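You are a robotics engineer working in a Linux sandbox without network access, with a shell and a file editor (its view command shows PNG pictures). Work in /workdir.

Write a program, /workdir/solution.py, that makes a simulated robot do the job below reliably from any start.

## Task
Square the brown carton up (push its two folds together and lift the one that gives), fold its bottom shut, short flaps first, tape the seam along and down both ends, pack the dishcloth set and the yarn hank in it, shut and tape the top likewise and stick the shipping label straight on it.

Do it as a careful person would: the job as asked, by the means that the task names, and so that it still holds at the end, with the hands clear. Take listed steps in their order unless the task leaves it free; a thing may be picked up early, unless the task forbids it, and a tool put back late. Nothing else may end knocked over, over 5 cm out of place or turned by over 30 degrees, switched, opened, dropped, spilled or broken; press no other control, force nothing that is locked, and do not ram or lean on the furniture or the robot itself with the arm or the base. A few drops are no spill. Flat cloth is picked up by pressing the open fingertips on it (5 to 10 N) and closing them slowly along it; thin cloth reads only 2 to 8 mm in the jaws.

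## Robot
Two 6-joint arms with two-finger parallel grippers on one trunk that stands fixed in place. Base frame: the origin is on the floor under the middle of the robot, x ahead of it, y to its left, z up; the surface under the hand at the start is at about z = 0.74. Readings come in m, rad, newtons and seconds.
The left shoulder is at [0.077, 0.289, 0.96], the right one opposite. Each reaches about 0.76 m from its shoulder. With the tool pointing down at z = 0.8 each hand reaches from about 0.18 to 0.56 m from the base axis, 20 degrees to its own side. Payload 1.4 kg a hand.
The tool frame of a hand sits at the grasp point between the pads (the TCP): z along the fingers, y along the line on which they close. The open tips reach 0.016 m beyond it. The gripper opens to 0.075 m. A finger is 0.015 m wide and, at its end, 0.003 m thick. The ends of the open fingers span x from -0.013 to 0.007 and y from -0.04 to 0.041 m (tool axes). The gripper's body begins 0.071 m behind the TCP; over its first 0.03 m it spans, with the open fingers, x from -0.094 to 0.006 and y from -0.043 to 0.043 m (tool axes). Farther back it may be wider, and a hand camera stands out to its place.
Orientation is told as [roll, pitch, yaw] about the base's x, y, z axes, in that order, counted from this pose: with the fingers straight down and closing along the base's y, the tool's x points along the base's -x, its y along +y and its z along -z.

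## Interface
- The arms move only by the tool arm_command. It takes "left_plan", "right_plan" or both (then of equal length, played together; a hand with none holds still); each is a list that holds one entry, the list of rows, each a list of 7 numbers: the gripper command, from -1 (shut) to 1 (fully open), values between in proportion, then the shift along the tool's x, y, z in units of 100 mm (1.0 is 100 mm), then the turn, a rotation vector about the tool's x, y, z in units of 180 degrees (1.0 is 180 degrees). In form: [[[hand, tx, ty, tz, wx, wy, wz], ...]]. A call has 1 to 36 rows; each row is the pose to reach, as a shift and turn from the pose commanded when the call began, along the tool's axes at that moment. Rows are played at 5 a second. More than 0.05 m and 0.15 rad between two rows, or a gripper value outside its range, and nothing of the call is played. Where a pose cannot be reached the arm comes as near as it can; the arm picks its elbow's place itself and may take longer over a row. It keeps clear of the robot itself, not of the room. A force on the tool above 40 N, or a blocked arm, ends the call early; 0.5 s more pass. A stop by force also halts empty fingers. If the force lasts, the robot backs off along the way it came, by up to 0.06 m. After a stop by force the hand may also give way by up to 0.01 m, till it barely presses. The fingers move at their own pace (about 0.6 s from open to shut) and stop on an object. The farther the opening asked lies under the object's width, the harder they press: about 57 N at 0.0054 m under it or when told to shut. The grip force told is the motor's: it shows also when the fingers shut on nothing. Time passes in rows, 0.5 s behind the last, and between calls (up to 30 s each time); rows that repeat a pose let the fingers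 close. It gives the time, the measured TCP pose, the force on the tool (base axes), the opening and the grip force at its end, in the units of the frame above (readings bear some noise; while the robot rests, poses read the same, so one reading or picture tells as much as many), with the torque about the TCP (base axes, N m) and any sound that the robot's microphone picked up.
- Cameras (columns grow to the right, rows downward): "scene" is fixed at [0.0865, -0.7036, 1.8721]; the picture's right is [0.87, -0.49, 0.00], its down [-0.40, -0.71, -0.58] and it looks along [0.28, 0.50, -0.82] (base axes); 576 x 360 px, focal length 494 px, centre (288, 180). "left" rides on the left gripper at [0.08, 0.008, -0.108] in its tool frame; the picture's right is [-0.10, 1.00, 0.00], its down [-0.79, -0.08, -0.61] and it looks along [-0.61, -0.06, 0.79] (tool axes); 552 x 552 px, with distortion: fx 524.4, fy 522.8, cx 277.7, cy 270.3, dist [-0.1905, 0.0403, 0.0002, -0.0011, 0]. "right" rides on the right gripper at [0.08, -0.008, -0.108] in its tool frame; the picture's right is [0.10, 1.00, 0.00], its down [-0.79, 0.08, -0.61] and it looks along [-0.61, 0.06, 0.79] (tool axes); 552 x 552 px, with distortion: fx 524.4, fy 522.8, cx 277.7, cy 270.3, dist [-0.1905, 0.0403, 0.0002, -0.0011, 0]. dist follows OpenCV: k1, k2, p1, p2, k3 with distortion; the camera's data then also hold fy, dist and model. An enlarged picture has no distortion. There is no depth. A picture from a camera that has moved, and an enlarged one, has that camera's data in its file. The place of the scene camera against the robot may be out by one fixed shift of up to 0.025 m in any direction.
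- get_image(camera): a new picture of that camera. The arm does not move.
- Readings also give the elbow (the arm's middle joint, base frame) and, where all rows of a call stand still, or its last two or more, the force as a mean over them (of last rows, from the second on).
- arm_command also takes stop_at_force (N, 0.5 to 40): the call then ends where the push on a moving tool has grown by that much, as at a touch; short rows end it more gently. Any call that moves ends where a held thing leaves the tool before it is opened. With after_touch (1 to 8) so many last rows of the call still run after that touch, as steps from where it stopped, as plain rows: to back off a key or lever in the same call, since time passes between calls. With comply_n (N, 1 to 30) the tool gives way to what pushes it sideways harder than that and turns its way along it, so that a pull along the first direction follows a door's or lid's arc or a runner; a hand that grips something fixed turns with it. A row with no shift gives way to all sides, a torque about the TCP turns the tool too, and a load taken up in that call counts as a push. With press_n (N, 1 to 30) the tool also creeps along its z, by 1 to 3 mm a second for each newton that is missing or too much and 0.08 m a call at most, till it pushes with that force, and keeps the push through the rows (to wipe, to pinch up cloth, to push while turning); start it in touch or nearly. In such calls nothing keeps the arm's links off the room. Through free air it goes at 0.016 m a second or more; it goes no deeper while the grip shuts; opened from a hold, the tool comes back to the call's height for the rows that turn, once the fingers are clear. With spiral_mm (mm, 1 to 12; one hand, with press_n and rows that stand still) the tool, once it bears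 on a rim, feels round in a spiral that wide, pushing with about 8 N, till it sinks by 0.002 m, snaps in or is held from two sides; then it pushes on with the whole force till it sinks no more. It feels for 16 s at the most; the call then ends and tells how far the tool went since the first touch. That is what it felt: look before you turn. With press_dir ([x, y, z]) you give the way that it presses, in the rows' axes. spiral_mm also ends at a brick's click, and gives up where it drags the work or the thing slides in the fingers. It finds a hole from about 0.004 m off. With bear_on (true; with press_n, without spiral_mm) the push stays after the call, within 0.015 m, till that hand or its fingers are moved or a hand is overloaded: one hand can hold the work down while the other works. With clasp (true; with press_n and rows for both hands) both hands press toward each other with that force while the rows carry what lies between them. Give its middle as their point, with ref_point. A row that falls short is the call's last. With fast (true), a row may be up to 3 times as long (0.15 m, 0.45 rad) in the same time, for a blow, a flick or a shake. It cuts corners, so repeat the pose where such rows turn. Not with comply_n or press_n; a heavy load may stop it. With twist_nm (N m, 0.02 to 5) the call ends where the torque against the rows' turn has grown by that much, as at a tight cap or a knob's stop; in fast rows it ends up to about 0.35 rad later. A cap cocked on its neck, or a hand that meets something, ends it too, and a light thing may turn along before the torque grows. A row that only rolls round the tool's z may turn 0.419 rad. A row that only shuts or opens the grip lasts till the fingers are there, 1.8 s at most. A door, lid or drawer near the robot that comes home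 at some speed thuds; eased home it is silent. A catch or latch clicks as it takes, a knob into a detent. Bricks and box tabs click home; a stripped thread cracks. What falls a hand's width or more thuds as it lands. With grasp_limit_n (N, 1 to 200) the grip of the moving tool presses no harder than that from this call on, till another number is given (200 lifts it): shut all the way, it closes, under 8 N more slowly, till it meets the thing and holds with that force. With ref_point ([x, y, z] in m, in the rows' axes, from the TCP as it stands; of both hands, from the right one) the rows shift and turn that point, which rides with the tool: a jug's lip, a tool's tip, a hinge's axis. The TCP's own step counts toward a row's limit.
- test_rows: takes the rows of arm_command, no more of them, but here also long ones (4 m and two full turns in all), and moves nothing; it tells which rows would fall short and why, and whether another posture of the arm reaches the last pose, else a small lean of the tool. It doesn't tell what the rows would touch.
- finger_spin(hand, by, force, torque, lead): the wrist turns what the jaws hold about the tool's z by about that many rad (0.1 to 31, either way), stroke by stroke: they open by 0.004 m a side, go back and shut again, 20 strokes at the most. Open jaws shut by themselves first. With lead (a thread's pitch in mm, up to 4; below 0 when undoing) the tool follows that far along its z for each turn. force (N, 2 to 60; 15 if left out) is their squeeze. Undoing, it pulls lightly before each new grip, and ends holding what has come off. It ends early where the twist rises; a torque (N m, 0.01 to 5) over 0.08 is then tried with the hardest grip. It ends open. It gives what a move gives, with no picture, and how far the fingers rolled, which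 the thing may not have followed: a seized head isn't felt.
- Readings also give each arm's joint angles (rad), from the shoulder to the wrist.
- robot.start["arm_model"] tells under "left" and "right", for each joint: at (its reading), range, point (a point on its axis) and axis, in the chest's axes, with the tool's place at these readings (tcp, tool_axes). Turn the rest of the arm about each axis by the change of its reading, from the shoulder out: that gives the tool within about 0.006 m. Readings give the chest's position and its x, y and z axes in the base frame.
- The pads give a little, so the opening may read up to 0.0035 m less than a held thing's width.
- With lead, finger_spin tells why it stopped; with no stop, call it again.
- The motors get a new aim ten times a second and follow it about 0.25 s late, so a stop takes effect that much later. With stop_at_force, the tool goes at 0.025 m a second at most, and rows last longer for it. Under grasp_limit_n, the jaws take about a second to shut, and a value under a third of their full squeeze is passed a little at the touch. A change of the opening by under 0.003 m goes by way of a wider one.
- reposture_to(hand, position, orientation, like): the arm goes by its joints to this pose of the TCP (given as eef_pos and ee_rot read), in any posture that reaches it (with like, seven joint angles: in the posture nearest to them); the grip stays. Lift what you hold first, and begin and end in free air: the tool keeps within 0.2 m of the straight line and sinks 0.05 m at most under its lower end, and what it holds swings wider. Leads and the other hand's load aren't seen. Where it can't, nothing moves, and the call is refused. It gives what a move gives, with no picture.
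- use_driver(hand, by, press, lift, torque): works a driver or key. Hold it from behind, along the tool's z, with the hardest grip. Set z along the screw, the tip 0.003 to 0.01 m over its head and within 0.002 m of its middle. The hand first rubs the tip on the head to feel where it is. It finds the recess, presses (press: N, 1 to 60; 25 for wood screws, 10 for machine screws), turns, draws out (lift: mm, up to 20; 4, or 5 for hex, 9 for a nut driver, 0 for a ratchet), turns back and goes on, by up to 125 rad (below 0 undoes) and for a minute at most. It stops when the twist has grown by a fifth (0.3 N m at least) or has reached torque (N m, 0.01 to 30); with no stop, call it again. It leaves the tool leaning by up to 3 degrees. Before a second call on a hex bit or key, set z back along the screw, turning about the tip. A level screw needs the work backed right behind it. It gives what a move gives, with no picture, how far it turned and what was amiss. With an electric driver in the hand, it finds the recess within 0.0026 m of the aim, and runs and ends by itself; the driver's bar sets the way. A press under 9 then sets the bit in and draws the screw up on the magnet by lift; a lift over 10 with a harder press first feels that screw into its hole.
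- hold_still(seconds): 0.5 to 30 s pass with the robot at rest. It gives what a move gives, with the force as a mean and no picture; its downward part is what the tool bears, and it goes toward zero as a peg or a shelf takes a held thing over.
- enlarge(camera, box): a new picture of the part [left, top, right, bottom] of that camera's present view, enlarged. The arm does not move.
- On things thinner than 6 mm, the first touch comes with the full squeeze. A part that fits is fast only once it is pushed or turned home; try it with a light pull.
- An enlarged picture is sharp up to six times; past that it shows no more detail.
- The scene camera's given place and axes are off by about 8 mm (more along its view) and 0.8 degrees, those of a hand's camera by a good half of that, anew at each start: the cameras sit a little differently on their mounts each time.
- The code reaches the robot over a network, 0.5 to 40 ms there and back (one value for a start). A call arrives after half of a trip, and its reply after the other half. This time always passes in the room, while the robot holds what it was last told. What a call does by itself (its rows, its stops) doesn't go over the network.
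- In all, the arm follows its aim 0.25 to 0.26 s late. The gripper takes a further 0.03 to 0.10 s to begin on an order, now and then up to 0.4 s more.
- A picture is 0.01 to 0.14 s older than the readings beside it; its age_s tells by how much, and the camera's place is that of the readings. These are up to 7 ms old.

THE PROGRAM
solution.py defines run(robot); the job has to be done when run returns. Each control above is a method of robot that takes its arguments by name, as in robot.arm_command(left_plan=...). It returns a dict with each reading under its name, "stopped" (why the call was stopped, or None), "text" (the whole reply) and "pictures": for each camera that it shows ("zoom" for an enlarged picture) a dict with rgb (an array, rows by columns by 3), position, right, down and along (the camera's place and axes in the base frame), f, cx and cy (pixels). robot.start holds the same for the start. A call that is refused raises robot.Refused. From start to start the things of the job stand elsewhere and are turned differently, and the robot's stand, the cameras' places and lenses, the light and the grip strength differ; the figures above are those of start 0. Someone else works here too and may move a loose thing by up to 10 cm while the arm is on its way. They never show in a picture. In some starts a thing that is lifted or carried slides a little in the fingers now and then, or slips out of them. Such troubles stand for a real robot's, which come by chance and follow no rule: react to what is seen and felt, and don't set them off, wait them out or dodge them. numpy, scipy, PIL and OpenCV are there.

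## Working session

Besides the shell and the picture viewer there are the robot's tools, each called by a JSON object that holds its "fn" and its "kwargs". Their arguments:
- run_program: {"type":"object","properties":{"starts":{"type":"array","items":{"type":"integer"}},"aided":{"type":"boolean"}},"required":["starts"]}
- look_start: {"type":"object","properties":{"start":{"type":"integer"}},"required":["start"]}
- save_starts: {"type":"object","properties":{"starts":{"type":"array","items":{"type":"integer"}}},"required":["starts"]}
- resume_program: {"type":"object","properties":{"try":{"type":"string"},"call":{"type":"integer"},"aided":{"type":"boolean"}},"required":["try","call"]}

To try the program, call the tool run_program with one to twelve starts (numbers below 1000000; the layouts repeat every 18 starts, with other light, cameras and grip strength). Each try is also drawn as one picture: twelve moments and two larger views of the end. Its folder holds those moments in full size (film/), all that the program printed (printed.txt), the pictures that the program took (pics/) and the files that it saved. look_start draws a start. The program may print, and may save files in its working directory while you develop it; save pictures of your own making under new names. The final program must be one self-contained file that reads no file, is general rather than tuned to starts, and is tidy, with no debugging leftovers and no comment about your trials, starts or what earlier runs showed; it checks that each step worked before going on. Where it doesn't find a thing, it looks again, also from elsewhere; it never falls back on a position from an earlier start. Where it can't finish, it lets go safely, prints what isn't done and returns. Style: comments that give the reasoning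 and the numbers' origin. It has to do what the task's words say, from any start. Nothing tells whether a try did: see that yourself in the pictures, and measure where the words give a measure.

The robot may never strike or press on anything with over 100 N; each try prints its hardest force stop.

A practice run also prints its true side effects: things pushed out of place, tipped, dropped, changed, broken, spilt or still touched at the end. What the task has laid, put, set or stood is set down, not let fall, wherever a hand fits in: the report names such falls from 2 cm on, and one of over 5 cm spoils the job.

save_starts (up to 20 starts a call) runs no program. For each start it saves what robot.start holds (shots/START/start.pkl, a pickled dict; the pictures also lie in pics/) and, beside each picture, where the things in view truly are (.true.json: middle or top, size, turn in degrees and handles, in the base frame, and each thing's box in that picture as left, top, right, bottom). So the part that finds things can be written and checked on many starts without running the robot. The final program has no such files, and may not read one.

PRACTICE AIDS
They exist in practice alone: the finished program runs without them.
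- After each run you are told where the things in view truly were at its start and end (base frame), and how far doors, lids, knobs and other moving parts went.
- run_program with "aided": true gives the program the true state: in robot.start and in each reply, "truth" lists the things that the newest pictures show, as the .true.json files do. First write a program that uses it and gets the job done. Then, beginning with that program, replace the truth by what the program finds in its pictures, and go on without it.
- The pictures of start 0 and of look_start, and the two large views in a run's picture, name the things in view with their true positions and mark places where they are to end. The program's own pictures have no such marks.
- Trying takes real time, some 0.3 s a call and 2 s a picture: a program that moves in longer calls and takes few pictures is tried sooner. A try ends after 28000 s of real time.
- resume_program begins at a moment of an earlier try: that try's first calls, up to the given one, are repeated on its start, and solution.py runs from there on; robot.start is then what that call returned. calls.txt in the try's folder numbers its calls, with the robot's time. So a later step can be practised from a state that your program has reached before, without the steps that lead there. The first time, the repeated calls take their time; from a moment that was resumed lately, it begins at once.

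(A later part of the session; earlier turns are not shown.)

```bash
cd /workdir && cat src/5_bench.py
```

```text
# ------------------------------------------------------ what is on the table

def same_marks(places, looks, other_places, other_looks):
    """Which marks of one picture show in another, and their places there."""
    if min(len(places), len(other_places)) > 20:
        pairs = np.array([(best.queryIdx, best.trainIdx) for best, second
                          in cv2.BFMatcher().knnMatch(looks, other_looks, 2)
                          if best.distance < 0.75 * second.distance])
        if len(pairs) > 20:
            marks, found = pairs[:, 0], other_places[pairs[:, 1]]
            agree = cv2.findHomography(places[marks, 1:], found[:, 1:], cv2.RANSAC,
                                       0.0015)[1].ravel() > 0
            if agree.sum() > 20:
                return marks[agree], found[agree]
    return (), ()


def calibration(sights, touches, mounts, home):
    """The joints' zeros, the arms' shifts and the cameras' nudges with which
    the rays meet best and the fingertips touch the flat carton at its height.
    A sight is a camera, its pose as believed, the numbers of the marks seen,
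    and the rays toward them in its axes; the first is the scene camera's.
    In their posture at the start (home), the hands are within 5 mm or so."""
    cameras, poses, marks, rays = zip(*sights)
    shot = np.repeat(np.arange(len(sights)), list(map(len, marks)))
    cameras, poses = np.array(cameras), np.array(poses)
    marks, rays = np.concatenate(marks), np.vstack(rays)
    shared = np.bincount(marks)[marks] > 3
    shot, rays = shot[shared], (rays / length(rays)[:, None])[shared, :, None]
    marks = np.unique(marks[shared], return_inverse=True)[1]
    by_mark = np.eye(marks.max() + 1)[marks].T
    joints = {hand: joints_of(hand, poses[cameras == hand] @ inverse(mounts[hand]))[0]
              for hand in SIDE}

    touches = {hand: joints_of(hand, touches[hand])[0] for hand in SIDE}

    def unpack(x):
        """The unknowns count in their usual sizes (m and rad). The last ones
        are what is left unexplained in the joints at each picture."""
        x = x.reshape(-1, 6)
        zero = x[:2] * (0.015, 0.015, 0.015, 0.04, 0.04, 0.02)
        shift = [at(*0.02 * three) for three in x[2].reshape(2, 3)]
        askew = [nudged(*six.reshape(2, 3) * [[size], [0.012]])
                 for six, size in zip(x[3:6], (0.004, 0.004, 0.02))]
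        return [dict(zip((*SIDE, "scene"), part)) for part in (zero, shift, askew)], 0.0015 * x[5:]

    def misses(x):
        (zero, shift, askew), jitter = unpack(x)
        true, gaps = poses @ askew["scene"], []
        for hand in SIDE:
            tools = tool_of(hand, joints[hand] + zero[hand] + jitter[cameras == hand])
            true[cameras == hand] = shift[hand] @ tools @ mounts[hand] @ askew[hand]
            touch, start = shift[hand] @ tool_of(hand, [touches[hand], home[hand]] + zero[hand])
            gaps += [apply(touch, TIP)[2] - TABLE - FLAT_HIGH,
                     *(start - tool_of(hand, home[hand]))[:3, 3] / 5]
        ways, origins = true[shot, :3, :3] @ rays, true[shot, :3, 3:]
        across = np.eye(3) - ways * ways.transpose(0, 2, 1)
        meetings = np.linalg.solve(np.tensordot(by_mark, across, 1),
                                   np.tensordot(by_mark, across @ origins, 1))
        toward = meetings[marks] - origins
        angles = across @ toward / (ways * toward).sum(1, keepdims=True)
        return np.r_[1000 * angles.ravel(), 1000 * np.array(gaps), x]  # mrad and mm

    start = np.zeros(6 * (5 + len(sights)))
    return unpack(least_squares(misses, start, max_nfev=5, x_scale=20).x)[0]


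class Bench:
    """Finds the things, and keeps the arms' list of obstacles up to date."""

    def __init__(self, robot, arms):
        self.robot, self.arms = robot, arms
        given = {camera: given_pose(picture)
                 for camera, picture in robot.start["pictures"].items()}
        self.mounts = {hand: inverse(arms.reading(hand)) @ given[hand] for hand in SIDE}
        self.mounts["scene"] = given["scene"]
        self.askew = dict.fromkeys(self.mounts, at())  # cameras on their mounts
        self.scene = View(robot.start["pictures"]["scene"], given["scene"], None)
        self.tint = dict.fromkeys(self.mounts, self.scene.tint)
        self.place = {}
        self.shape = THINGS[FLAT].looks[0][1]  # the carton's, as it was last seen
        self.bare = self.near_edge = None
        self._wall_in(-0.6, 0.56)

    def _wall_in(self, right, left):
        """Beyond the table that has been seen there may be a wall."""
        self.arms.room["walls"] = [Block(at(), (-1, left, 0), (2, 2, 2)),
                                   Block(at(), (-1, -2, 0), (2, right, 2))]

    def note(self, name, frame):
        self.place[name] = frame
        self.arms.room[name] = [Block(frame, *box) for box in THINGS[name].blocks]

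    # ---- pictures

    def _view(self, camera, picture):
        carrier, mounted = given_pose(picture), self.mounts[camera]
        if camera in SIDE:
            tool = self.arms.corrected(camera, carrier @ inverse(mounted))
            pose = tool @ mounted @ self.askew[camera]
        else:
            pose = mounted @ self.askew[camera] @ inverse(mounted) @ carrier
        view = View(picture, pose, self.tint[camera])
        self.tint[camera] = view.tint
        return view

    def look(self, camera):
        picture = self.robot.get_image(camera=camera)["pictures"][camera]
        return self._view(camera, picture)

    def zoom(self, point, span):
        """The scene camera's picture of a span round a point, with the robot
        marked as hiding what is behind it."""
        rows, columns = self.scene.size
        full = np.array([columns, rows]) / 2
        half = full * min(span * self.scene.scale(point) / rows, 1)
        middle = np.clip(self.scene.pixels(point), half, 2 * full - half)
        box = np.r_[middle - half, middle + half].astype(int).tolist()
        picture = self.robot.enlarge(camera="scene", box=box)["pictures"]["zoom"]
        view = self._view("scene", picture)
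        beam = self.arms.room["robot"][0].points(2)
        view.open -= view.outline(at(), [np.maximum(beam, (-1, -1, TABLE))])
        for hand in SIDE:
            view.hide(self.arms.bulk(hand))
        return view

    def hidden(self, balls, points):
        """The share of some points that balls hide from the scene camera."""
        rays = points - self.scene.origin
        rays /= length(rays)[:, None]
        centres = balls[:, :3] - self.scene.origin
        beside = length(centres)[:, None] ** 2 - (centres @ rays.T) ** 2
        return (beside < (balls[:, 3:] + 0.015) ** 2).any(0).mean()

    def stand_back(self, points, hands=SIDE):
        """Draw in those arms that hide any of these points."""
        for hand in hands:
            self.arms.park(hand, partial(self.hidden, points=points))

    def peer(self, hand, point):
        """A hand's picture of a point, as nearly from above as it can get."""
        def pose(lean, spin, distance):
            tool = tool_at(*point, heading=bearing(hand, point), lean=lean,
                           spin=spin)
            # The camera is at (0.08, 0, -0.108) and looks along (-0.61, 0, 0.79).
            return tool @ at(0.61 * distance - 0.08, 0, 0.108 - 0.79 * distance)
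        options = product((0, 15, 30, 45), (0, 45, -45), (0.3, 0.35, 0.4))
        best = self.arms.choose(hand, options, pose, WIDE,
                                cost=lambda lean, spin, far: abs(spin) / 400 - far)
        self.arms.travel(hand, pose(*best), WIDE)
        return self.look(hand)

    # ---- finding

    def locate(self, name, hands=SIDE):
        """Find a thing anywhere on the table: with the scene camera if it
        shows there, else with the camera of the hand on its side."""
        side = SIDE[THINGS[name].hand]
        middle = np.array([0.45, 0.0 if name == FLAT else 0.3 * side, TABLE])
        self.stand_back(Block(at(*middle), (-0.3, -0.3, 0), (0.3, 0.3, 0.05)).points(7), hands)
        frame = self.zoom(middle, 0.8).find(name, middle, 0.4)
        if frame is not None and name != FLAT:
            self.stand_back(Block(frame, (-0.12, -0.12, 0), (0.12, 0.12, 0.05)).points(5), hands)
            frame = self.zoom(frame[:3, 3], 0.35).find(name, frame[:3, 3], 0.1)
        spots = list(middle + corners((-0.1, 0.1), side * np.r_[0, 0.15, -0.2], (0,)))
        if name in self.place:
            spots.insert(0, self.place[name][:3, 3])
        while frame is None and spots:
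            spot = spots.pop(0)
            frame = self.peer(THINGS[name].hand, spot).find(name, spot, 0.2)
        if frame is None:
            raise Setback(f"the {name} was not found")
        self.note(name, frame)

    @property
    def carton(self):
        return self.place[FLAT]

    def note_carton(self, frame, shape):
        points = np.vstack(shape)
        self.place[FLAT], self.shape = frame, shape
        self.arms.room[FLAT] = [Block(frame, points.min(0), points.max(0))]

    def carton_view(self, hands=SIDE):
        """The scene camera's picture of the carton, past arms drawn in."""
        points = self.arms.room[FLAT][0].points(4)
        self.stand_back(points, hands)
        view = self.zoom(points.mean(0), 0.5)
        # What shows inside of it may be table or packed things: that is left out.
        solid = cv2.morphologyEx(np.uint8(view.colour("board") > 0.5), cv2.MORPH_CLOSE, disc(3))
        view.open[binary_fill_holes(solid) > solid] = 0
        return view

    def fit_carton(self, view, shape_of, angles=()):
        """How well a shape can be laid on the carton's picture, with the frame
        and the shape's angles that do it."""
        board, fits = view.colour("board"), []
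        # The later guesses are for a carton that has been moved.
        for x, y in ((0, 0), (0.07, 0), (-0.07, 0), (0, 0.07), (0, -0.07)):
            frame, bent = view.fit(self.carton @ at(x, y), shape_of, board, angles)
            fits.append((view.overlap(frame, shape_of(*bent), board), frame, bent))
            if fits[-1][0] > 0.9:
                break
        best = max(fits, key=lambda fit: fit[0]); dbg('carton', xy(best[1]), best[2], 'iou %.3f' % best[0], true()); snap('carton', view, (best[1], shape_of(*best[2])))  # dev
        return max(fits, key=lambda fit: fit[0])

    def see_carton(self, shape_of=None, angles=()):
        """Measure where the carton is, in the shape that was last noted or in
        a new one; returns that shape's angles."""
        shape_of = shape_of or self.shape.copy
        overlap, frame, bent = self.fit_carton(self.carton_view(), shape_of, angles)
        if overlap < 0.85:
            raise Setback("the carton does not look as it should")
        self.note_carton(frame, shape_of(*bent))
        return bent

    def confirm_carton(self):
        """Look past the hands, which are about to touch the carton, whether it
        has been moved while they were on their way."""
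        view = self.carton_view(hands=())
        overlap = view.overlap(self.carton, self.shape, view.colour("board"))
        dbg('confirm %.2f' % overlap, 'seen %.2f' % view.judge(self.carton, self.shape, view.open)[0])  # dev
        if overlap < 0.88:
            better, frame, _ = self.fit_carton(view, self.shape.copy)
            if better > max(overlap + 0.06, 0.85) and apart(frame, self.carton) > 0.012:
                raise Setback("the carton has been moved")

    def survey(self):
        """Find everything roughly, calibrate, and find everything exactly."""
        self.arms.room["not yet seen"] = [Block(at(), (-1, -2, 0), (2, 2, TABLE + LABEL_HIGH))]
        self.locate(FLAT)
        self._map_table()
        self._calibrate()
        for name in THINGS:
            self.locate(name)
        # The scene camera may not see the left end, where the items are set aside.
        self._map_table(self.peer(LEFT, np.array([0.42, 0.45, TABLE])))
        del self.arms.room["not yet seen"]

    # ---- calibration

    def _viewpoints(self, hand, point, count=10):
        """Postures, as unlike as can be, in which a hand's camera faces a point."""
        arms = self.arms
        joints = arms.chance.uniform(ROAM_LOW, ROAM_HIGH, (60000, 6))
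        cameras = tool_of(hand, joints) @ self.mounts[hand]
        rays = point - cameras[:, :3, 3]
        far = length(rays)
        joints = joints[((rays * cameras[:, :3, 2]).sum(1) > 0.96 * far) & (far < 0.55)
                        & (rays[:, 0] > 0.7 * far) & (cameras[:, 2, 3] < TABLE + 0.35)]
        joints = joints[arms.gaps(hand, joints, WIDE).min(1) > 0.045]
        chosen = [arms.joints(hand)]
        for _ in range(count):
            unlike = length((joints[:, None] - chosen) / joints.std(0)).min(1)
            chosen.append(joints[unlike.argmax()])
        return tool_of(hand, np.array(sorted(chosen[1:], key=lambda q: q[5])))

    def _touch(self, hand):
        """A hand's pose with its fingertips on the flat carton's upper wall."""
        def poses(y, lean):
            point = apply(self.carton, (0, y, FLAT_HIGH))
            pose = tips_at(*point, heading=bearing(hand, point), lean=lean)
            return [pose, at(z=0.1) @ pose, at(z=-0.04) @ pose]

        arms, options = self.arms, product((-0.08, -0.14, -0.2), range(5, 50, 5))
        pose = poses(*arms.choose(hand, options, poses, 0, (FLAT, "table", "not yet seen"),
                                  lambda y, lean: lean / 100))[0]
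        arms.travel(hand, at(z=0.1) @ pose, 0)
        arms.move({hand: at(z=0.025) @ pose})
        if not arms.lower(hand, 0.07):
            raise Setback("the fingers did not meet the flat carton")
        touch = arms.pose(hand)
        arms.move({hand: at(z=0.1) @ pose})
        return touch

    def _calibrate(self):
        """Each joint reads up to 4 degrees wrong and each camera sits askew,
        which adds up to 0.03 m at the fingers. So all cameras look at the
        leaflet's print, and those errors are chosen so that the rays toward
        each printed mark meet."""
        arms, sheet = self.arms, self.arms.room["leaflet"][0].frame
        middle = apply(sheet, (0, 0, 0.14))
        self.stand_back(apply(sheet, corners((0,), np.r_[-0.2:0.2:5j], np.r_[0:0.3:4j])))
        quarters = apply(sheet, corners((0,), (-0.1, 0.1), (0.07, 0.21)))
        places, looks = map(np.vstack, zip(*[self.zoom(quarter, 0.22).marks(sheet)
                                             for quarter in quarters]))
        sights = [("scene", self.scene.pose, np.arange(len(places)), places)]
        touches = {}
        for hand in SIDE:
            parked = arms.aim[hand]
            for pose in self._viewpoints(hand, middle):
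                arms.travel(hand, pose, WIDE)
                arms.move({hand: pose})  # lets the arm come to rest
                view = self.look(hand)
                sights.append((hand, view.pose, *same_marks(places, looks, *view.marks(sheet))))
            touches[hand] = self._touch(hand)
            arms.travel(hand, parked, WIDE)
        pickle.dump((sights, sheet, self.mounts, touches, arms.home), open('cal.pkl', 'wb')); dbg('marks', [len(s[2]) for s in sights])  # dev
        sights = [(camera, pose, marks, apply(inverse(pose) @ sheet, places))
                  for camera, pose, marks, places in sights if len(marks)]
        if any(sum(sight[0] == hand for sight in sights) < 6 for hand in SIDE):
            raise Setback("the hands' cameras did not see the leaflet")
        zero, shift, askew = calibration(
            sights, touches, {hand: self.mounts[hand] @ self.askew[hand] for hand in SIDE},
            arms.home)
        for hand in SIDE:
            arms.adjust(hand, zero[hand], shift[hand])
        self.askew = {camera: self.askew[camera] @ askew[camera] for camera in askew}
        dbg('cal', *[(1000 * z).round() for z in zero.values()], *[(1000 * a[:3, 3]).round() for a in (*shift.values(), *askew.values())])  # dev

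    # ---- the table

    def _map_table(self, *views):
        """Find the bare table, its edges, and the leaflet that leans back
        from behind the carton, with a pattern card to its left."""
        self.stand_back(corners(np.r_[0.15:0.75:7j], np.r_[-0.5:0.6:12j], (TABLE,)))
        self.scene = self.look("scene")
        xs, ys = np.arange(0.1, 1.0, 0.01), np.arange(-0.9, 0.9, 0.01)
        grid = corners(xs, ys, (TABLE,)).reshape(len(xs), len(ys), 3)
        bare = np.zeros(grid.shape[:2], np.uint8)
        for view in (self.scene, *views):
            table = view.colour("table")
            for name, frame in self.place.items():
                boxes = [corners(*zip(np.subtract(low, 0.012), np.add(high, 0.012)))
                         for low, high in THINGS[name].blocks]
                table = np.maximum(table, view.outline(frame, boxes))
            bare |= view.sample(table, grid) > 0.5
            snap('table', view)  # dev
        for way in (cv2.MORPH_CLOSE, cv2.MORPH_OPEN):
            bare = cv2.morphologyEx(bare, way, disc(2))
        self.bare = grid[bare > 0]
        self.near_edge = np.percentile(xs[bare.argmax(0)][bare.any(0)], 30)
        self._wall_in(min(self.bare[:, 1].min(), -0.72), max(self.bare[:, 1].max(), 0.56))
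        x, y, _ = apply(self.place[FLAT], (0, -BROAD / 2, 0))
        behind = abs(ys - y) < 0.13
        foot = xs[((bare == 0) & (xs > x)[:, None]).argmax(0)][behind]
        slope = np.clip(np.median(foot[10:] - foot[:-10]) / 0.1, -0.4, 0.4)
        x = np.median(foot - slope * (ys[behind] - y))
        leaflet = on_table(x, y, -np.degrees(np.arctan(slope))) @ ry(29)
        self.arms.room["leaflet"] = [
            Block(leaflet, (0, -0.26, 0), (0.2, 0.26, 0.31)),
            Block(on_table(x + 0.02, y) @ ry(15), (0, 0.26, 0), (0.2, 0.62, 0.3))]
        dbg('edge', self.near_edge, 'leaflet', xy(leaflet), 'walls', self.bare[:, 1].min(), self.bare[:, 1].max())  # dev
```

```bash
cd /workdir && cat src/6_handling.py src/8_tape.py
```

```text
# ----------------------------------------------------- taking and setting down

@dataclass
class Grasp:
    """The ways to take a thing."""
    ways: list  # (cost, the tool's poses in its frame, from the hover to the hold)
    opening: float
    width: tuple  # what the jaws may read when they have it
    force: float


HOVER = 0.07  # from this much higher the fingers clear a thing and can see it


def item_way(flip=0, tilt=0, roll=0):
    """Along the fingers toward an item's middle, and just short of it."""
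    line = rz(flip) @ at(z=0.026) @ rx(roll) @ ry(tilt)
    return [line @ at(z=z) @ DOWN for z in (HOVER, 0.008)]


def raised(pose, height):
    return at(z=height) @ pose


class Handling:
    """Picks things up and puts them down."""

    def __init__(self, arms, bench):
        self.arms, self.bench = arms, bench
        self.held = None  # the item in the left hand, and the hold on it

    def _best_way(self, name, grasp):
        return self.arms.choose(
            THINGS[name].hand, grasp.ways, lambda _, way: self.bench.place[name] @ way,
            grasp.opening, (name, "table"), lambda cost, _: cost)[1]

    def within_reach(self, name, grasp):
        poses = self.bench.place[name] @ self._best_way(name, grasp)
        return self.arms.solve(THINGS[name].hand, poses)[1].min() > 0.04

    def line_up(self, name, grasp):
        """Hover over a thing till the hand's camera sees it where the hand
        expects it, since it may have been moved meanwhile. Returns the way."""
        arms, bench, thing = self.arms, self.bench, THINGS[name]
        for _ in range(5):
            frame, way = bench.place[name], self._best_way(name, grasp)
            arms.travel(thing.hand, frame @ way[0], grasp.opening)
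            seen = bench.look(thing.hand).settle(name, frame)
            if seen is None:
                bench.locate(name, [thing.hand])
                continue
            bench.note(name, seen)
            if apart(seen, frame) < 0.02 and abs(yaw_of(inverse(frame) @ seen)) < 8:
                return way
        raise Setback(f"the hand did not get over the {name}")

    def take(self, name, grasp):
        """Shut the fingers on a thing; returns the tool's pose in its frame."""
        arms, hand = self.arms, THINGS[name].hand
        for _ in range(3):
            way = self.line_up(name, grasp)
            poses = self.bench.place[name] @ way
            arms.move({hand: poses}, speed=0.05, dwell=0.2)
            dbg('reach', name, (arms.pose(hand) - poses[-1])[:3, 3])  # dev
            if apart(arms.pose(hand), poses[-1]) < 0.012:
                arms.shut(hand, grasp.force)
                dbg('take', name, arms.opening(hand), xy(self.bench.place[name]), true(name))  # dev
                if grasp.width[0] < arms.opening(hand) < grasp.width[1]:
                    del arms.room[name]
                    return way[-1]
                arms.move(jaws={hand: grasp.opening}, dwell=0.4)
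            arms.move({hand: poses[::-1]})
        raise Setback(f"the fingers did not get hold of the {name}")

    def take_item(self, name, grasp):
        hold = self.take(name, grasp)
        balls = [(x, 0, 0.026, 0.032) for x in (-0.075, -0.035, 0.035, 0.075)]
        self.arms.load[LEFT] = Load(place_balls(inverse(hold), balls), 1.0)
        self.held = name, hold
        self.arms.move({LEFT: raised(self.arms.aim[LEFT], HOVER)})
        inhand(LEFT, name, hold)  # dev
        return hold

    def release(self, hand, opening):
        self.arms.load[hand] = Load()
        if hand == LEFT:
            self.held = None
        self.arms.move(push={hand: 0.0}, jaws={hand: opening}, dwell=0.6)

    def set_down(self, needed):
        """Set the item down on the nearest bare place that is out of some
        blocks and where an upright hand can take it again."""
        arms, bench = self.arms, self.bench
        name, hold = self.held
        old, bare = bench.place[name], cKDTree(bench.bare)
        plan = corners(np.r_[-0.1:0.1:5j], (-0.035, 0.035), (0,))
        blocks = needed + [b for other in (*THINGS, "leaflet", "walls")
                           for b in arms.room.get(other, ())]

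        def crowding(frame):
            points = apply(frame, plan)
            air = min(block.distance(points).min() for block in blocks)
            off_table = max(bare.query(points)[0].max() - 0.008, 0)
            return 40 * (max(0.03 - air, 0) + off_table) + apart(frame, old)

        def poses(frame):
            return [raised(frame @ h, z) for h in (hold, item_way(flip)[-1])
                    for z in (0, HOVER)]

        flip = 0 if hold[0, 0] < 0 else 180
        frames = [on_table(x, y, yaw + flip) for x, y, yaw in product(
            np.arange(0.22, 0.56, 0.03), np.arange(0.1, 0.65, 0.03), range(-90, 91, 30))]
        frames = [f for f in frames if arms.solve(LEFT, poses(f))[1].min() > 0.1]
        options = [(f,) for f in sorted(frames or [old], key=crowding)[:60]]
        frame, = arms.choose(LEFT, options, poses, WIDE, ("table",), crowding)
        dbg('shift', name, xy(old), xy(frame), crowding(frame))  # dev
        arms.travel(LEFT, raised(frame @ hold, HOVER))
        inhand(LEFT, name, hold)  # dev
        arms.move({LEFT: frame @ hold}, push={LEFT: (0, 0, -2)}, speed=0.06)
        self.release(LEFT, WIDE)
        arms.move({LEFT: raised(frame @ hold, HOVER)})
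        bench.note(name, frame)

    def pack(self, name, side):
        """Lay an item along the near (-1) or the far (1) wall of the carton.
        The hand is too broad to stand upright there, so it leans to the middle."""
        arms, bench = self.arms, self.bench
        hold = self.take_item(name, UPRIGHT_GRASP)

        def inside(share, z):
            """High up, the wrist only gets there if the fingers point outward."""
            pose = bench.carton @ tool_at(0.034 * side * share, 0, hold[2, 3] + z,
                                          lean=14 * side * share, spin=-90)
            pivot = at(*pose[:3, 3]) @ rz(bearing(LEFT, pose[:3, 3]))
            tilted = pivot @ ry(-np.arange(0, 26, 2)) @ inverse(pivot) @ pose
            return tilted[np.minimum(arms.solve(LEFT, tilted)[1], 0.06).argmax()]

        way = [inside(0, TOP_UP + FLAP + 0.035), inside(0, 0.15), inside(0.2, 0.115),
               inside(1, 0.06), inside(1, 0.012)]
        arms.travel(LEFT, way[0])
        bench.confirm_carton()
        inhand(LEFT, name, hold)  # dev
        arms.move({LEFT: way}, speed=0.06)
        arms.move(push={LEFT: (0, 0, -2)}, dwell=0.2)
        dbg('pack', arms.tips(LEFT, bench.carton), arms.opening(LEFT), true(name), true())  # dev
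        self.release(LEFT, min(arms.opening(LEFT) + 0.012, WIDE))
        arms.move({LEFT: way[:0:-1]}, speed=0.08)
        view, lying = bench.look(LEFT), bench.carton @ at(0.04 * side, 0, 0.055)
        _, share = view.judge(lying, [corners((-0.02, 0.02), (-0.08, 0.08), (0,))], view.colour("board"))
        dbg('packed', share); snap('packed', view)  # dev
        arms.move({LEFT: way[0]})
        if share > 0.55:
            raise Setback(f"the {name} does not lie in the carton")


FULL_GRIP = 200
ITEM_GRIP = 12  # the full grip would crush the dishcloth box
# The items are 0.052 and 0.055 m wide; the pads take up to 0.0035 m off that.
# A hand that is to go into the carton has to hold them upright.
UPRIGHT_GRASP = Grasp([(0, item_way(flip)) for flip in (0, 180)], WIDE, (0.03, 0.062), ITEM_GRIP)
ANY_GRASP = Grasp([(abs(tilt) / 40 + abs(roll) / 11, item_way(flip, tilt, roll))
                   for flip, tilt, roll in product((0, 180), (0, -15, -30), range(-24, 25, 6))],
                  WIDE, (0.03, 0.066), ITEM_GRIP)




# --------------------------------------------------------------- tape and label

def gun_hold(skew=0):
    """Next to the roll, where the gun's weight has the least lever, and tilted
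    so that the wrist stays above the robot's beam while taping. A wrist that
    cannot turn far enough takes it askew; the jaws then set it straight."""
    return tool_at(0.036, 0, 0.021, spin=180 + skew) @ ry(13)


GUN_HOLD = gun_hold()
GUN_GRASP = Grasp([(-skew / 12, [raised(gun_hold(skew), z) for z in (HOVER, 0)])
                   for skew in range(0, -25, -4)], 0.055, (0.017, 0.027), FULL_GRIP)
GUN_LOAD = Load(
    place_balls(inverse(GUN_HOLD), [
        (-0.048, 0, 0.029, 0.017), (-0.015, 0, 0.029, 0.017), (*ROLL, ROLL_RADIUS),
        (0.2, -0.02, 0.029, 0.03), (*ROLLER[:2], 0.012, 0.014), (*ROLLER[:2], 0.046, 0.014)]),
    4.5, *apply(inverse(GUN_HOLD), [(0.096, 0.015, 0.025), ROLLER]))
TAPING_YAW = 57  # with the seam along the robot's y, the arms would cross
DOWN_THE_END = 0.062  # the leaflet shows the tape half way down the end walls
ON_WALL = END + ROLLER_RADIUS


class Taping:
    """Runs the gun from the right end wall over the seam to the left one,
    while the left hand holds first the flaps and then the carton."""

    def __init__(self, arms, bench, handling):
        self.arms, self.bench, self.handling = arms, bench, handling

    def take_gun(self):
        arms = self.arms
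        self.handling.take(GUN, GUN_GRASP)
        arms.load[RIGHT] = GUN_LOAD
        inhand(RIGHT, GUN, GUN_HOLD)  # dev
        arms.move({RIGHT: raised(arms.aim[RIGHT], HOVER)}, speed=0.06)

    def put_gun_back(self):
        """Lay it where it was, and as nearly that way round as the wrist turns."""
        def poses(skew):
            pose = self.bench.place[GUN] @ at(0.09) @ rz(skew) @ at(-0.09) @ GUN_HOLD
            return [raised(pose, HOVER), pose]

        arms = self.arms
        above, down = poses(*arms.choose(RIGHT, product(range(0, -25, -2)), poses, 0.055,
                                         ("table",), lambda skew: abs(skew) / 12))
        arms.travel(RIGHT, above)
        inhand(RIGHT, GUN, GUN_HOLD)  # dev
        arms.move({RIGHT: down}, {RIGHT: (0, 0, -2)}, speed=0.05)
        self.handling.release(RIGHT, GUN_GRASP.opening)
        arms.move({RIGHT: above})
        self.bench.note(GUN, down @ inverse(GUN_HOLD))

    @staticmethod
    def rolling(top, y, z, tilt=0):
        """The hand's pose with the roller at a place and the gun hanging above
        it, its handle tilted ahead."""
        return top @ at(0, y, z) @ rx(-tilt) @ rz(180) @ ry(90) @ inverse(at(*ROLLER)) @ GUN_HOLD

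    @staticmethod
    def on_seam(top, rise=0.0):
        return top @ from_end(LEFT, 0, 0.07, rise, 38, camera=-1)

    @staticmethod
    def beside_seam(top, rise=0.0):
        return top @ from_end(LEFT, 0.056, 0.02, rise, 20, -25, camera=-1)

    def hold_shut(self, top):
        """Press both long flaps down. The fingers close as the points under
        them near each other, and end just outside the tape's width."""
        arms = self.arms
        arms.travel(LEFT, self.on_seam(top, 0.08), WIDE)
        self.bench.confirm_carton()
        for rise, force, opening in ((0.035, 2, WIDE), (0.015, 12, 0.064), (0, 16, 0.054)):
            arms.move({LEFT: self.on_seam(top, rise)}, {LEFT: (0, 0, -force)},
                      {LEFT: opening}, speed=0.04)
            dbg('hold', arms.tips(LEFT, top), true())  # dev
        if abs(arms.tips(LEFT, top)[2]) > 0.01:
            raise Setback("the flaps did not lie flat")

    def lay(self, top):
        arms, radius = self.arms, ROLLER_RADIUS

        def roll(*stops, dwell=0.0):
            """Each stop is y, z, the tilt, and the push along y and z."""
            arms.move({RIGHT: [self.rolling(top, *stop[:3]) for stop in stops]},
                      {RIGHT: [along(top, 0, *stop[3:]) for stop in stops]},
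                      speed=0.035, dwell=dwell)
            self.bench.zoom(top[:3, 3], .4); dbg('roll', stops[-1], apply(inverse(top) @ arms.pose(RIGHT), GUN_LOAD.contact), top[:3, :3].T @ arms.reply['right_force'])  # dev

        arms.travel(RIGHT, self.rolling(top, -ON_WALL - 0.03, -DOWN_THE_END))
        inhand(RIGHT, GUN, GUN_HOLD)  # dev
        roll((-ON_WALL, -DOWN_THE_END, 0, 0, 0), (-ON_WALL, -DOWN_THE_END, 0, 5, 0), dwell=0.6)
        # The push is stored in the soft arm, so it has to be gone before an edge.
        roll((-ON_WALL, -0.012, 0, 5, 0), (-ON_WALL, -0.004, 0, 0, 0),
             (-ON_WALL, radius + 0.006, 0, 0, 0), (-END + 0.012, radius + 0.006, 0, 0, 0))
        roll((-END + 0.012, radius, 0, 0, -8), (-0.04, radius, 0, 0, -8))
        arms.move(push={LEFT: 0.0})
        arms.move({LEFT: [self.on_seam(top, 0.03), self.beside_seam(top, 0.03)]}, jaws={LEFT: 0})
        arms.move({LEFT: self.beside_seam(top)}, {LEFT: (0, 0, -14)}, speed=0.05)
        roll((0.02, radius, 15, 0, -8), (END - 0.035, radius, 52, 0, -8))
        roll((END - 0.008, radius, 52, 0, -5), (END, radius, 52, 0, -2),
             (ON_WALL, 0, 52, 0, 0), (ON_WALL, -0.024, 52, 0, 0))
        roll((ON_WALL, -0.024, 52, -5, 0), (ON_WALL, -DOWN_THE_END, 52, -5, -1))
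        # Tilted back to 40 degrees or less, the gun sets its blade on the tape.
        roll((ON_WALL + 0.004, -DOWN_THE_END, 30, -4, 0))
        roll((ON_WALL + 0.004, -DOWN_THE_END, 35, 0, 0), (ON_WALL + 0.025, -0.05, 40, 0, 0),
             (ON_WALL + 0.025, 0.03, 48, 0, 0))
        arms.move(push={LEFT: 0.0})
        arms.move({LEFT: self.beside_seam(top, 0.06)})


def label_hold(spin, lean=62):
    """One finger over and one under the edge that stands out of the feeder."""
    return tool_at(-LABEL_LONG + 0.001, 0, 0.002, lean=lean, spin=spin)


class Labelling:
    def __init__(self, arms, bench, handling):
        self.arms, self.bench, self.handling = arms, bench, handling

    def stick(self, top):
        """As the leaflet shows it: lengthwise, on one half of the top."""
        arms, bench, place = self.arms, self.bench, top @ at(-0.026) @ rz(90)

        def pressing(y, rise=0.0):
            return top @ from_end(LEFT, -0.026, y, rise, 25, camera=-1)

        def in_feeder(spin, x=0.0, rise=0.0):
            return bench.place[LABEL] @ at(x, 0, LABEL_HIGH + rise) @ label_hold(spin)

        def laying(spin, x=0.0, rise=0.0):
            return place @ at(x, 0, rise) @ label_hold(spin, 58)

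        spin, = arms.choose(RIGHT, [(90,), (-90,)], lambda spin: [
            in_feeder(spin, -0.035), in_feeder(spin), laying(spin, 0, 0.018), laying(spin, -0.09, 0.05)],
            0.03, (LABEL, FLAT, "arm"))
        way = [at(x, 0, LABEL_HIGH + z) @ label_hold(spin)
               for x, z in ((-0.035, 0.06), (-0.035, 0), (0, 0))]
        self.handling.take(LABEL, Grasp([(0, way)], 0.03, (-1, 0.004), FULL_GRIP))
        bench.note(LABEL, bench.place[LABEL])  # the feeder stays
        arms.move({RIGHT: in_feeder(spin, -0.02, 0.07)}, speed=0.05)
        bench.look(RIGHT); bench.zoom(bench.place[LABEL][:3, 3] + (0, 0, .07), .3); dbg('peeled', true(LABEL))  # dev
        arms.load[RIGHT] = Load([(0, 0, 0.065, 0.05)])
        arms.travel(RIGHT, laying(spin, 0, 0.1))
        arms.load[RIGHT] = Load()
        snap('held', bench.look(RIGHT)); bench.zoom(top[:3, 3], .3); dbg('over', true(LABEL), arms.pose(RIGHT)[:3, 3])  # dev
        arms.travel(LEFT, pressing(0.1, 0.09), 0.04)
        arms.move({RIGHT: laying(spin, 0, 0.018)}, speed=0.03)
        bench.look(RIGHT); bench.zoom(top[:3, 3], .3); dbg('laid', true(LABEL))  # dev
        arms.move({LEFT: [pressing(0.03, 0.03), pressing(0.03)]},
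                  {LEFT: [(0, 0, 0), (0, 0, -6)]}, speed=0.05, dwell=0.6)
        self.handling.release(RIGHT, 0.015)
        arms.move({RIGHT: [laying(spin, -0.045, 0.033), laying(spin, -0.09, 0.05)]}, speed=0.04)
        bench.look(RIGHT); bench.zoom(top[:3, 3], .3); dbg('left', true(LABEL))  # dev
        for y in (0.0, -0.04, 0.04):
            arms.move({LEFT: [arms.aim[LEFT], raised(arms.aim[LEFT], 0.025), pressing(y, 0.025)]})
            arms.move({LEFT: pressing(y)}, {LEFT: (0, 0, -8)}, speed=0.05, dwell=0.6)
        arms.move({LEFT: [arms.aim[LEFT], raised(arms.aim[LEFT], 0.06)]})
```

```bash
cd /workdir && cat src/7_carton.py
```

```text
# ------------------------------------------------- shaping and moving the carton

def along(frame, x=0.0, y=0.0, z=0.0):
    """A force given in a frame's axes."""
    return frame[:3, :3] @ (x, y, z)


def each(value_of):
    return {hand: value_of(hand) for hand in SIDE}


# Fingers are set down this far beside a fold. The left ones stay there, since
# they chatter when they slide; the right ones push the carton against them.
BESIDE = 0.014


class Carton:
    """Squares the carton up, turns it, and folds its flaps."""

    def __init__(self, arms, bench):
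        self.arms, self.bench = arms, bench

    # ---- while it is flat

    def slide(self, goal):
        """Slide the flat carton toward a frame under both hands' fingertips,
        whose pads hold better on it than it does on the table."""
        arms, middle = self.arms, at(y=-BROAD / 2)
        start = self.bench.carton @ middle
        turn = wrap(yaw_of(goal) - yaw_of(start))
        share = 1 / np.ceil(abs(turn) / 60 + 1e-6)  # more would cross the arms
        end = blend(start, goal @ middle, share)

        def places(hand):
            spot = apply(rz(-yaw_of(start) - share * turn / 2), (0, 0.1 * SIDE[hand], 0.012))
            return np.array([apply(blend(start, end, s), spot) for s in np.linspace(0, 1, 6)])

        def poses(hand, lean):
            heading = bearing(hand, places(hand)[3])
            return [tips_at(*place, heading=heading, lean=lean) for place in places(hand)]

        def drag(hand):
            """Pressed with 3 N, the carton takes 2 N a hand to slide."""
            ways = np.gradient(places(hand), axis=0)
            return 2 * ways / (length(ways)[:, None] + 0.0005) + (0, 0, -3)

        paths = {}
        for hand in SIDE:
            lean, = arms.choose(hand, product(range(0, 41, 5)), partial(poses, hand),
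                                0, (FLAT, "table", "arm"), lambda lean: abs(lean - 15) / 100)
            paths[hand] = poses(hand, lean)
            arms.travel(hand, raised(paths[hand][0], 0.05), 0)
        self.bench.confirm_carton()
        arms.move(each(lambda hand: paths[hand][0]), each(lambda hand: (0, 0, -3)), speed=0.06)
        arms.move(paths, each(drag), speed=0.05, dwell=0.4)
        arms.move(push=each(lambda hand: 0.0))
        arms.move(each(lambda hand: raised(paths[hand][-1], 0.07)))
        self.bench.note(FLAT, end @ inverse(middle))

    @staticmethod
    def at_left_fold(frame, heading, roll, back=0.0, height=0.002):
        """The shut left fingers, laid so far over that only their very end
        meets the fold. It then bears on the lower layer, as it must: pushed
        on the upper one, the carton is only pressed flatter."""
        return frame @ tips_at(0, LONG / 2 + 0.002 + back, height, heading=heading, roll=-roll)

    @staticmethod
    def at_right_fold(frame, lean, angle, back=0.0, rise=0.0):
        """The shut right fingers, upright beside the fold that gives."""
        _, y, z = apply(at(y=-LONG / 2) @ rx(-angle), (0, -BROAD, 0))
        return frame @ tips_at(0, y - 0.004 - back, max(z - 0.005, 0.002) + rise, lean=lean)

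    @staticmethod
    def astride_right_fold(frame, lean, angle, back=0.0, rise=0.0):
        """The right fingers, 0.05 m open, one on either side of that fold."""
        _, y, z = apply(at(y=-LONG / 2) @ rx(-angle), (0, -BROAD, 0))
        return (frame @ tips_at(0, y - 0.005 - back, z - 0.018 + rise, lean=lean, roll=30)
                @ at(y=0.025))

    def _stop_left_fold(self, frame):
        """Bring the left fingers over the left fold; returns their poses."""
        def poses(*option):
            return [self.at_left_fold(frame, *option, back) for back in (0, 0.01)]
        option = self.arms.choose(LEFT, product((0, 15, -15), (50,)), poses, 0,
                                  (FLAT, "table", "arm"), lambda heading, _: abs(heading) / 100)
        left = partial(self.at_left_fold, frame, *option)
        self.arms.travel(LEFT, left(0, 0.06), 0)
        return left

    def push_folds_together(self):
        """Squeeze the flat carton between its folds and lift the right one."""
        arms, frame = self.arms, self.bench.carton @ at(y=BESIDE)
        left = self._stop_left_fold(frame)
        lean, = arms.choose(
            RIGHT, product(range(0, 41, 5)),
            lambda lean: [self.at_right_fold(frame, lean, a, 2 * BESIDE) for a in (0, 30, 75)],
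            0, (FLAT, "table"), lambda lean: lean / 100)
        right = partial(self.at_right_fold, frame, lean)
        arms.travel(RIGHT, right(0, 2 * BESIDE, 0.06), 0)
        self.bench.confirm_carton()
        arms.move({LEFT: left(), RIGHT: right(0, 2 * BESIDE)},
                  each(lambda hand: (0, 0, -1.5)), speed=0.05)
        dbg('table', arms.tips(LEFT, frame), arms.tips(RIGHT, frame))  # dev
        if any(arms.tips(hand, frame)[2] > 0.009 for hand in SIDE):
            raise Setback("the fingers did not get down beside the folds")

        def squeeze(angle, force, speed=0.04, dwell=0.0):
            diagonal = apply(rx(-angle), (0, BROAD, 0)) + (0, LONG, 0)
            _, y, z = force * diagonal / length(diagonal)
            arms.move({LEFT: left(), RIGHT: right(angle)},
                      {LEFT: along(frame, 0, -y, -1.5), RIGHT: along(frame, 0, y, z)},
                      speed=speed, dwell=dwell)
            dbg('sq', angle, force, arms.tips(LEFT, frame), arms.tips(RIGHT, frame), arms.reply['left_force'][1], arms.reply['right_force'][1], true().split('wall')[1][:4])  # dev

        arms.move({RIGHT: right(0)}, {RIGHT: (0, 0, -0.5)}, speed=0.025)
        squeeze(2, 6)
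        if length(arms.tips(LEFT) - arms.tips(RIGHT)) < LONG + BROAD - 0.015:
            raise Setback("a finger rode over its fold")
        squeeze(8, 14, 0.02)
        # The creases give at 18 to 28 N. Lifted first, the fold keeps the push
        # that is stored in the arms from flinging it open.
        squeeze(22, 19)
        squeeze(22, 28, dwell=0.6)
        # The creases' torque stays about the same while the lever grows.
        for angle, force in ((30, 14), (40, 9), (55, 6), (75, 4)):
            squeeze(angle, force)
        squeeze(75, 3, dwell=3)
        arms.move({LEFT: left(), RIGHT: [right(a) for a in (60, 45, 30)]}, speed=0.06)
        arms.move({LEFT: [left(0.02, 0.005), left(0.03, 0.06)],
                   RIGHT: [right(30, 0.025), right(30, 0.03, 0.08)]}, speed=0.08)
        self.bench.note_carton(frame, tube(45))

    def fold_over(self, angle):
        """Board springs back by about a third, so the end walls are pushed as
        far past square as they go (135 degrees), and held till they have set."""
        arms, frame = self.arms, self.bench.carton @ at(y=BESIDE)
        left = self._stop_left_fold(frame)
        lean, = arms.choose(
            RIGHT, product(range(0, 41, 5)),
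            lambda lean: [self.astride_right_fold(frame, lean, a, rise=0.02)
                          for a in (angle, 90, 120, 145)],
            0.05, (FLAT, "table", "arm"), lambda lean: lean / 50)
        right = partial(self.astride_right_fold, frame, lean)
        arms.travel(RIGHT, right(angle, 2 * BESIDE, 0.06), 0.05)
        self.bench.confirm_carton()
        arms.move({LEFT: left(), RIGHT: right(angle, 2 * BESIDE, 0.01)}, {LEFT: (0, 0, -1.5)},
                  speed=0.05)
        arms.move({RIGHT: [right(angle, BESIDE + 0.005), right(angle)]}, speed=0.04)
        arms.move({RIGHT: [right(a) for a in np.linspace(angle, 92, 5)]},
                  {LEFT: along(frame, 0, -3, -1), RIGHT: along(frame, 0, 3, -1)}, speed=0.05)
        arms.move({RIGHT: [right(100), right(110)]}, {RIGHT: along(frame, 0, 3, -6)}, speed=0.05)
        # From here the push goes down into the table, and the left hand is in
        # the wall's way.
        arms.move({LEFT: [left(0.03, 0.01), left(0.11, 0.06)]})
        arms.move({RIGHT: [right(a) for a in (120, 130, 140)]}, {RIGHT: (0, 0, -5)},
                  speed=0.05, dwell=7)
        dbg('140', true())  # dev
        arms.move({RIGHT: [right(a, 0, 0.005) for a in np.linspace(130, 86, 5)]}, speed=0.06)
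        arms.move({RIGHT: [right(86, 0.012, 0.02), right(86, 0.03, 0.06)]}, speed=0.08)
        self.bench.note_carton(frame, tube(88))

    # ---- once it is square

    def carry(self, goal, height, new_height=None):
        """Clamp the carton between its end walls, at a height, and set it down
        at a frame. With a new height, which the clamped points are to end at,
        it also goes a quarter turn head over heels, away from the robot."""
        arms, start = self.arms, self.bench.carton
        tumble = 0 if new_height is None else 90
        lift = 0.02 if tumble else 0.01
        shares = np.linspace(0, 1, 10)

        def clamp(hand, slant, lean, camera, share, back=0.0, rise=0.0):
            angle = np.radians(share * tumble)
            # This keeps the edge that it rolls over at the table's level.
            z = height * np.cos(angle) + (new_height or 0) * np.sin(angle)
            middle = blend(start, goal, share) @ at(z=z + rise) @ ry(share * tumble)
            return middle @ from_end(hand, 0, END + back, 0, slant, lean, camera)

        def samples(hand, *option):
            return [clamp(hand, *option, *stage) for stage in (
                (0, 0.025), (0, 0, lift), (0.5, 0, lift), (1, 0, lift), (1, 0.025))]

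        hold, (block,) = {}, arms.room.pop(FLAT)
        for hand in SIDE:
            options = [option for option in product(
                range(15, 66, 5), np.arange(-30, 61, 6) + tumble / 2, (1, -1))
                if block.gap(place_balls(clamp(hand, *option, 0), PALM_BALLS)) > 0.015]
            hold[hand] = partial(clamp, hand, *arms.choose(
                hand, options, partial(samples, hand), 0.06, ("arm",),
                lambda slant, lean, _: abs(slant - 50) / 200 + abs(lean - tumble / 2) / 400))
        arms.room[FLAT] = [block]
        for hand in SIDE:
            arms.travel(hand, hold[hand](0, 0.025, 0.005), 0.06)
        self.bench.confirm_carton()

        def stage(*stage):
            return each(lambda hand: hold[hand](*stage))

        def squeeze(shares):
            return each(lambda hand: [along(blend(start, goal, s), y=-7 * SIDE[hand])
                                      for s in shares])

        arms.move(stage(0, 0.012), speed=0.06)
        arms.move(stage(0), squeeze([0]), speed=0.025, dwell=0.2)
        span = length(arms.tips(LEFT) - arms.tips(RIGHT))
        dbg('clamp', span, arms.tips(LEFT, start), arms.tips(RIGHT, start))  # dev
        if abs(span - 2 * END) > 0.025:
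            arms.move(stage(0, 0.035), speed=0.05)
            raise Setback("the hands did not meet the carton's end walls")
        arms.move(each(lambda hand: [hold[hand](s, 0, lift) for s in shares]),
                  squeeze(shares), speed=0.06)
        arms.move(stage(1, 0, -0.003), squeeze([1]), speed=0.025)
        arms.move(each(lambda hand: [hold[hand](1, 0, -0.003), hold[hand](1, 0.025, 0.005)]),
                  speed=0.05)

    # ---- its flaps

    def fold_short_flaps(self, height):
        """Push both short flaps in at once, so that the pushes cancel, and as
        far past shut as there is room, so that they spring back less."""
        arms, frame = self.arms, self.bench.carton

        def on_flap(hand, angle, rise=0.0):
            _, inward, up = apply(rx(-angle), (0, 0, 0.055))
            return frame @ from_end(hand, 0, END - inward, height - 0.0025 + up + rise,
                                    45, camera=-1)

        def arc(angles, rises=(0.0,) * 8):
            return each(lambda hand: list(map(partial(on_flap, hand), angles, rises)))

        for hand in SIDE:
            arms.travel(hand, on_flap(hand, -30), 0.06)
        self.bench.confirm_carton()
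        arms.move(arc(np.linspace(-10, 119, 8)), speed=0.04, dwell=3)
        dbg('short', true())  # dev
        arms.move(arc((100, 70, 40, 0), (0, 0, 0, 0.04)), speed=0.08)

    def fold_long_flaps(self, height):
        """A long flap's crease is too stiff for the light carton to stand still
        under a push. So the right hand pinches the far flap and turns it about
        its hinge, and then holds the carton by it against the left hand's push
        on the near flap."""
        arms, top = self.arms, self.bench.carton @ at(z=height)
        near_hinge, opening = top @ at(-HINGE - 0.002, 0, 0.002), 0.055

        def across(rise):
            """The back of the left fingers lies level, on both short flaps."""
            return top @ at(-0.008, 0.06, rise) @ rz(-15) @ from_end(LEFT, 0, -0.12, 0, 42, 5)

        def pinching(slant, angle, back=0.0):
            return (top @ at(HINGE - 0.001) @ ry(-angle)
                    @ from_end(RIGHT, 0.001, 0.08 + back, 0.048, slant))

        def pushing(turn, angle, rise=0.0):
            """One left finger is outside the near flap, the other one over it."""
            x, _, z = apply(ry(angle), (0, 0, 0.058 - 0.01 * angle / 90))
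            lean = np.interp(angle, (0, 65), (15, 0))
            return (near_hinge @ at(x, 0, z + rise) @ rz(turn)  # spares the wrist
                    @ from_end(LEFT, 0, 0, 0, 18, lean) @ at(y=-opening / 2))

        def easiest(hand, pose_of, usual):
            value, = arms.choose(hand, product(usual + np.r_[-12:13:4]),
                                 lambda value: [pose_of(value, a) for a in (0, 30, 50, 75)],
                                 opening, (FLAT, "arm"), lambda value: abs(value - usual) / 40)
            return partial(pose_of, value)

        pinch, behind = easiest(RIGHT, pinching, 57), easiest(LEFT, pushing, -12)
        arms.travel(RIGHT, pinch(4, 0.06), 0.05)
        arms.travel(LEFT, across(0.1), 0)
        self.bench.confirm_carton()
        # A short flap that stands up by more than 7 degrees jams the long ones.
        arms.move({LEFT: across(0.03), RIGHT: pinch(4, 0.05)}, speed=0.08)
        arms.move({LEFT: across(-0.006), RIGHT: pinch(4)}, {LEFT: (0, 0, -4.5)},
                  speed=0.05, dwell=0.2)
        arms.shut(RIGHT, FULL_GRIP)
        self.bench.zoom(top[:3, 3], .35); self.bench.look(LEFT); dbg('pinch', arms.reply['left_force'], arms.opening(RIGHT), arms.tips(LEFT, top), true())  # dev
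        if not 0.001 < arms.opening(RIGHT) < 0.01:
            raise Setback("the fingers missed the far flap")
        arms.move({RIGHT: [pinch(18), pinch(33)]}, {RIGHT: (0, 0, -3)}, speed=0.04)
        arms.move({LEFT: [across(0.04), across(0.095)], RIGHT: [pinch(42), pinch(72)]},
                  {RIGHT: (0, 0, -4)}, speed=0.06)
        arms.move({LEFT: behind(-12, 0.04)}, jaws={LEFT: opening})
        arms.move({LEFT: behind(-12)}, speed=0.06)
        # The crease gives suddenly, so the push grows only while the flap stalls.
        angle, force = 0, 5
        for _ in range(14):
            push = along(top @ ry(angle), force)
            arms.move({LEFT: behind(angle + 12), RIGHT: pinch(72)},
                      {LEFT: push, RIGHT: (*-push[:2], -3)}, speed=0.04)
            x, _, z = apply(inverse(near_hinge) @ arms.pose(LEFT), TIP + (0, opening / 2, 0))
            gain = np.degrees(np.arctan2(x, z)) - angle
            dbg('near', round(angle + gain), force, np.hypot(x, z), true())  # dev
            angle, force = angle + gain, min(force + 2 * (gain < 6) - 1.5 * (gain > 16), 16)
            if angle > 68:
                break
        else:
            raise Setback("the near flap did not fold")
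        arms.move(push={RIGHT: 0.0}, jaws={RIGHT: 0.012}, dwell=0.4)
        arms.move({RIGHT: pinch(72, 0.06)}, speed=0.06)
        arms.move({LEFT: behind(90)}, {LEFT: (0, 0, -12)}, speed=0.04, dwell=6)
        self.bench.zoom(top[:3, 3], .4); dbg('shut', arms.tips(LEFT, top), true())  # dev
        arms.move({LEFT: behind(90, 0.025)}, jaws={LEFT: WIDE}, speed=0.04)
        arms.move({LEFT: behind(90, 0.075)})
```

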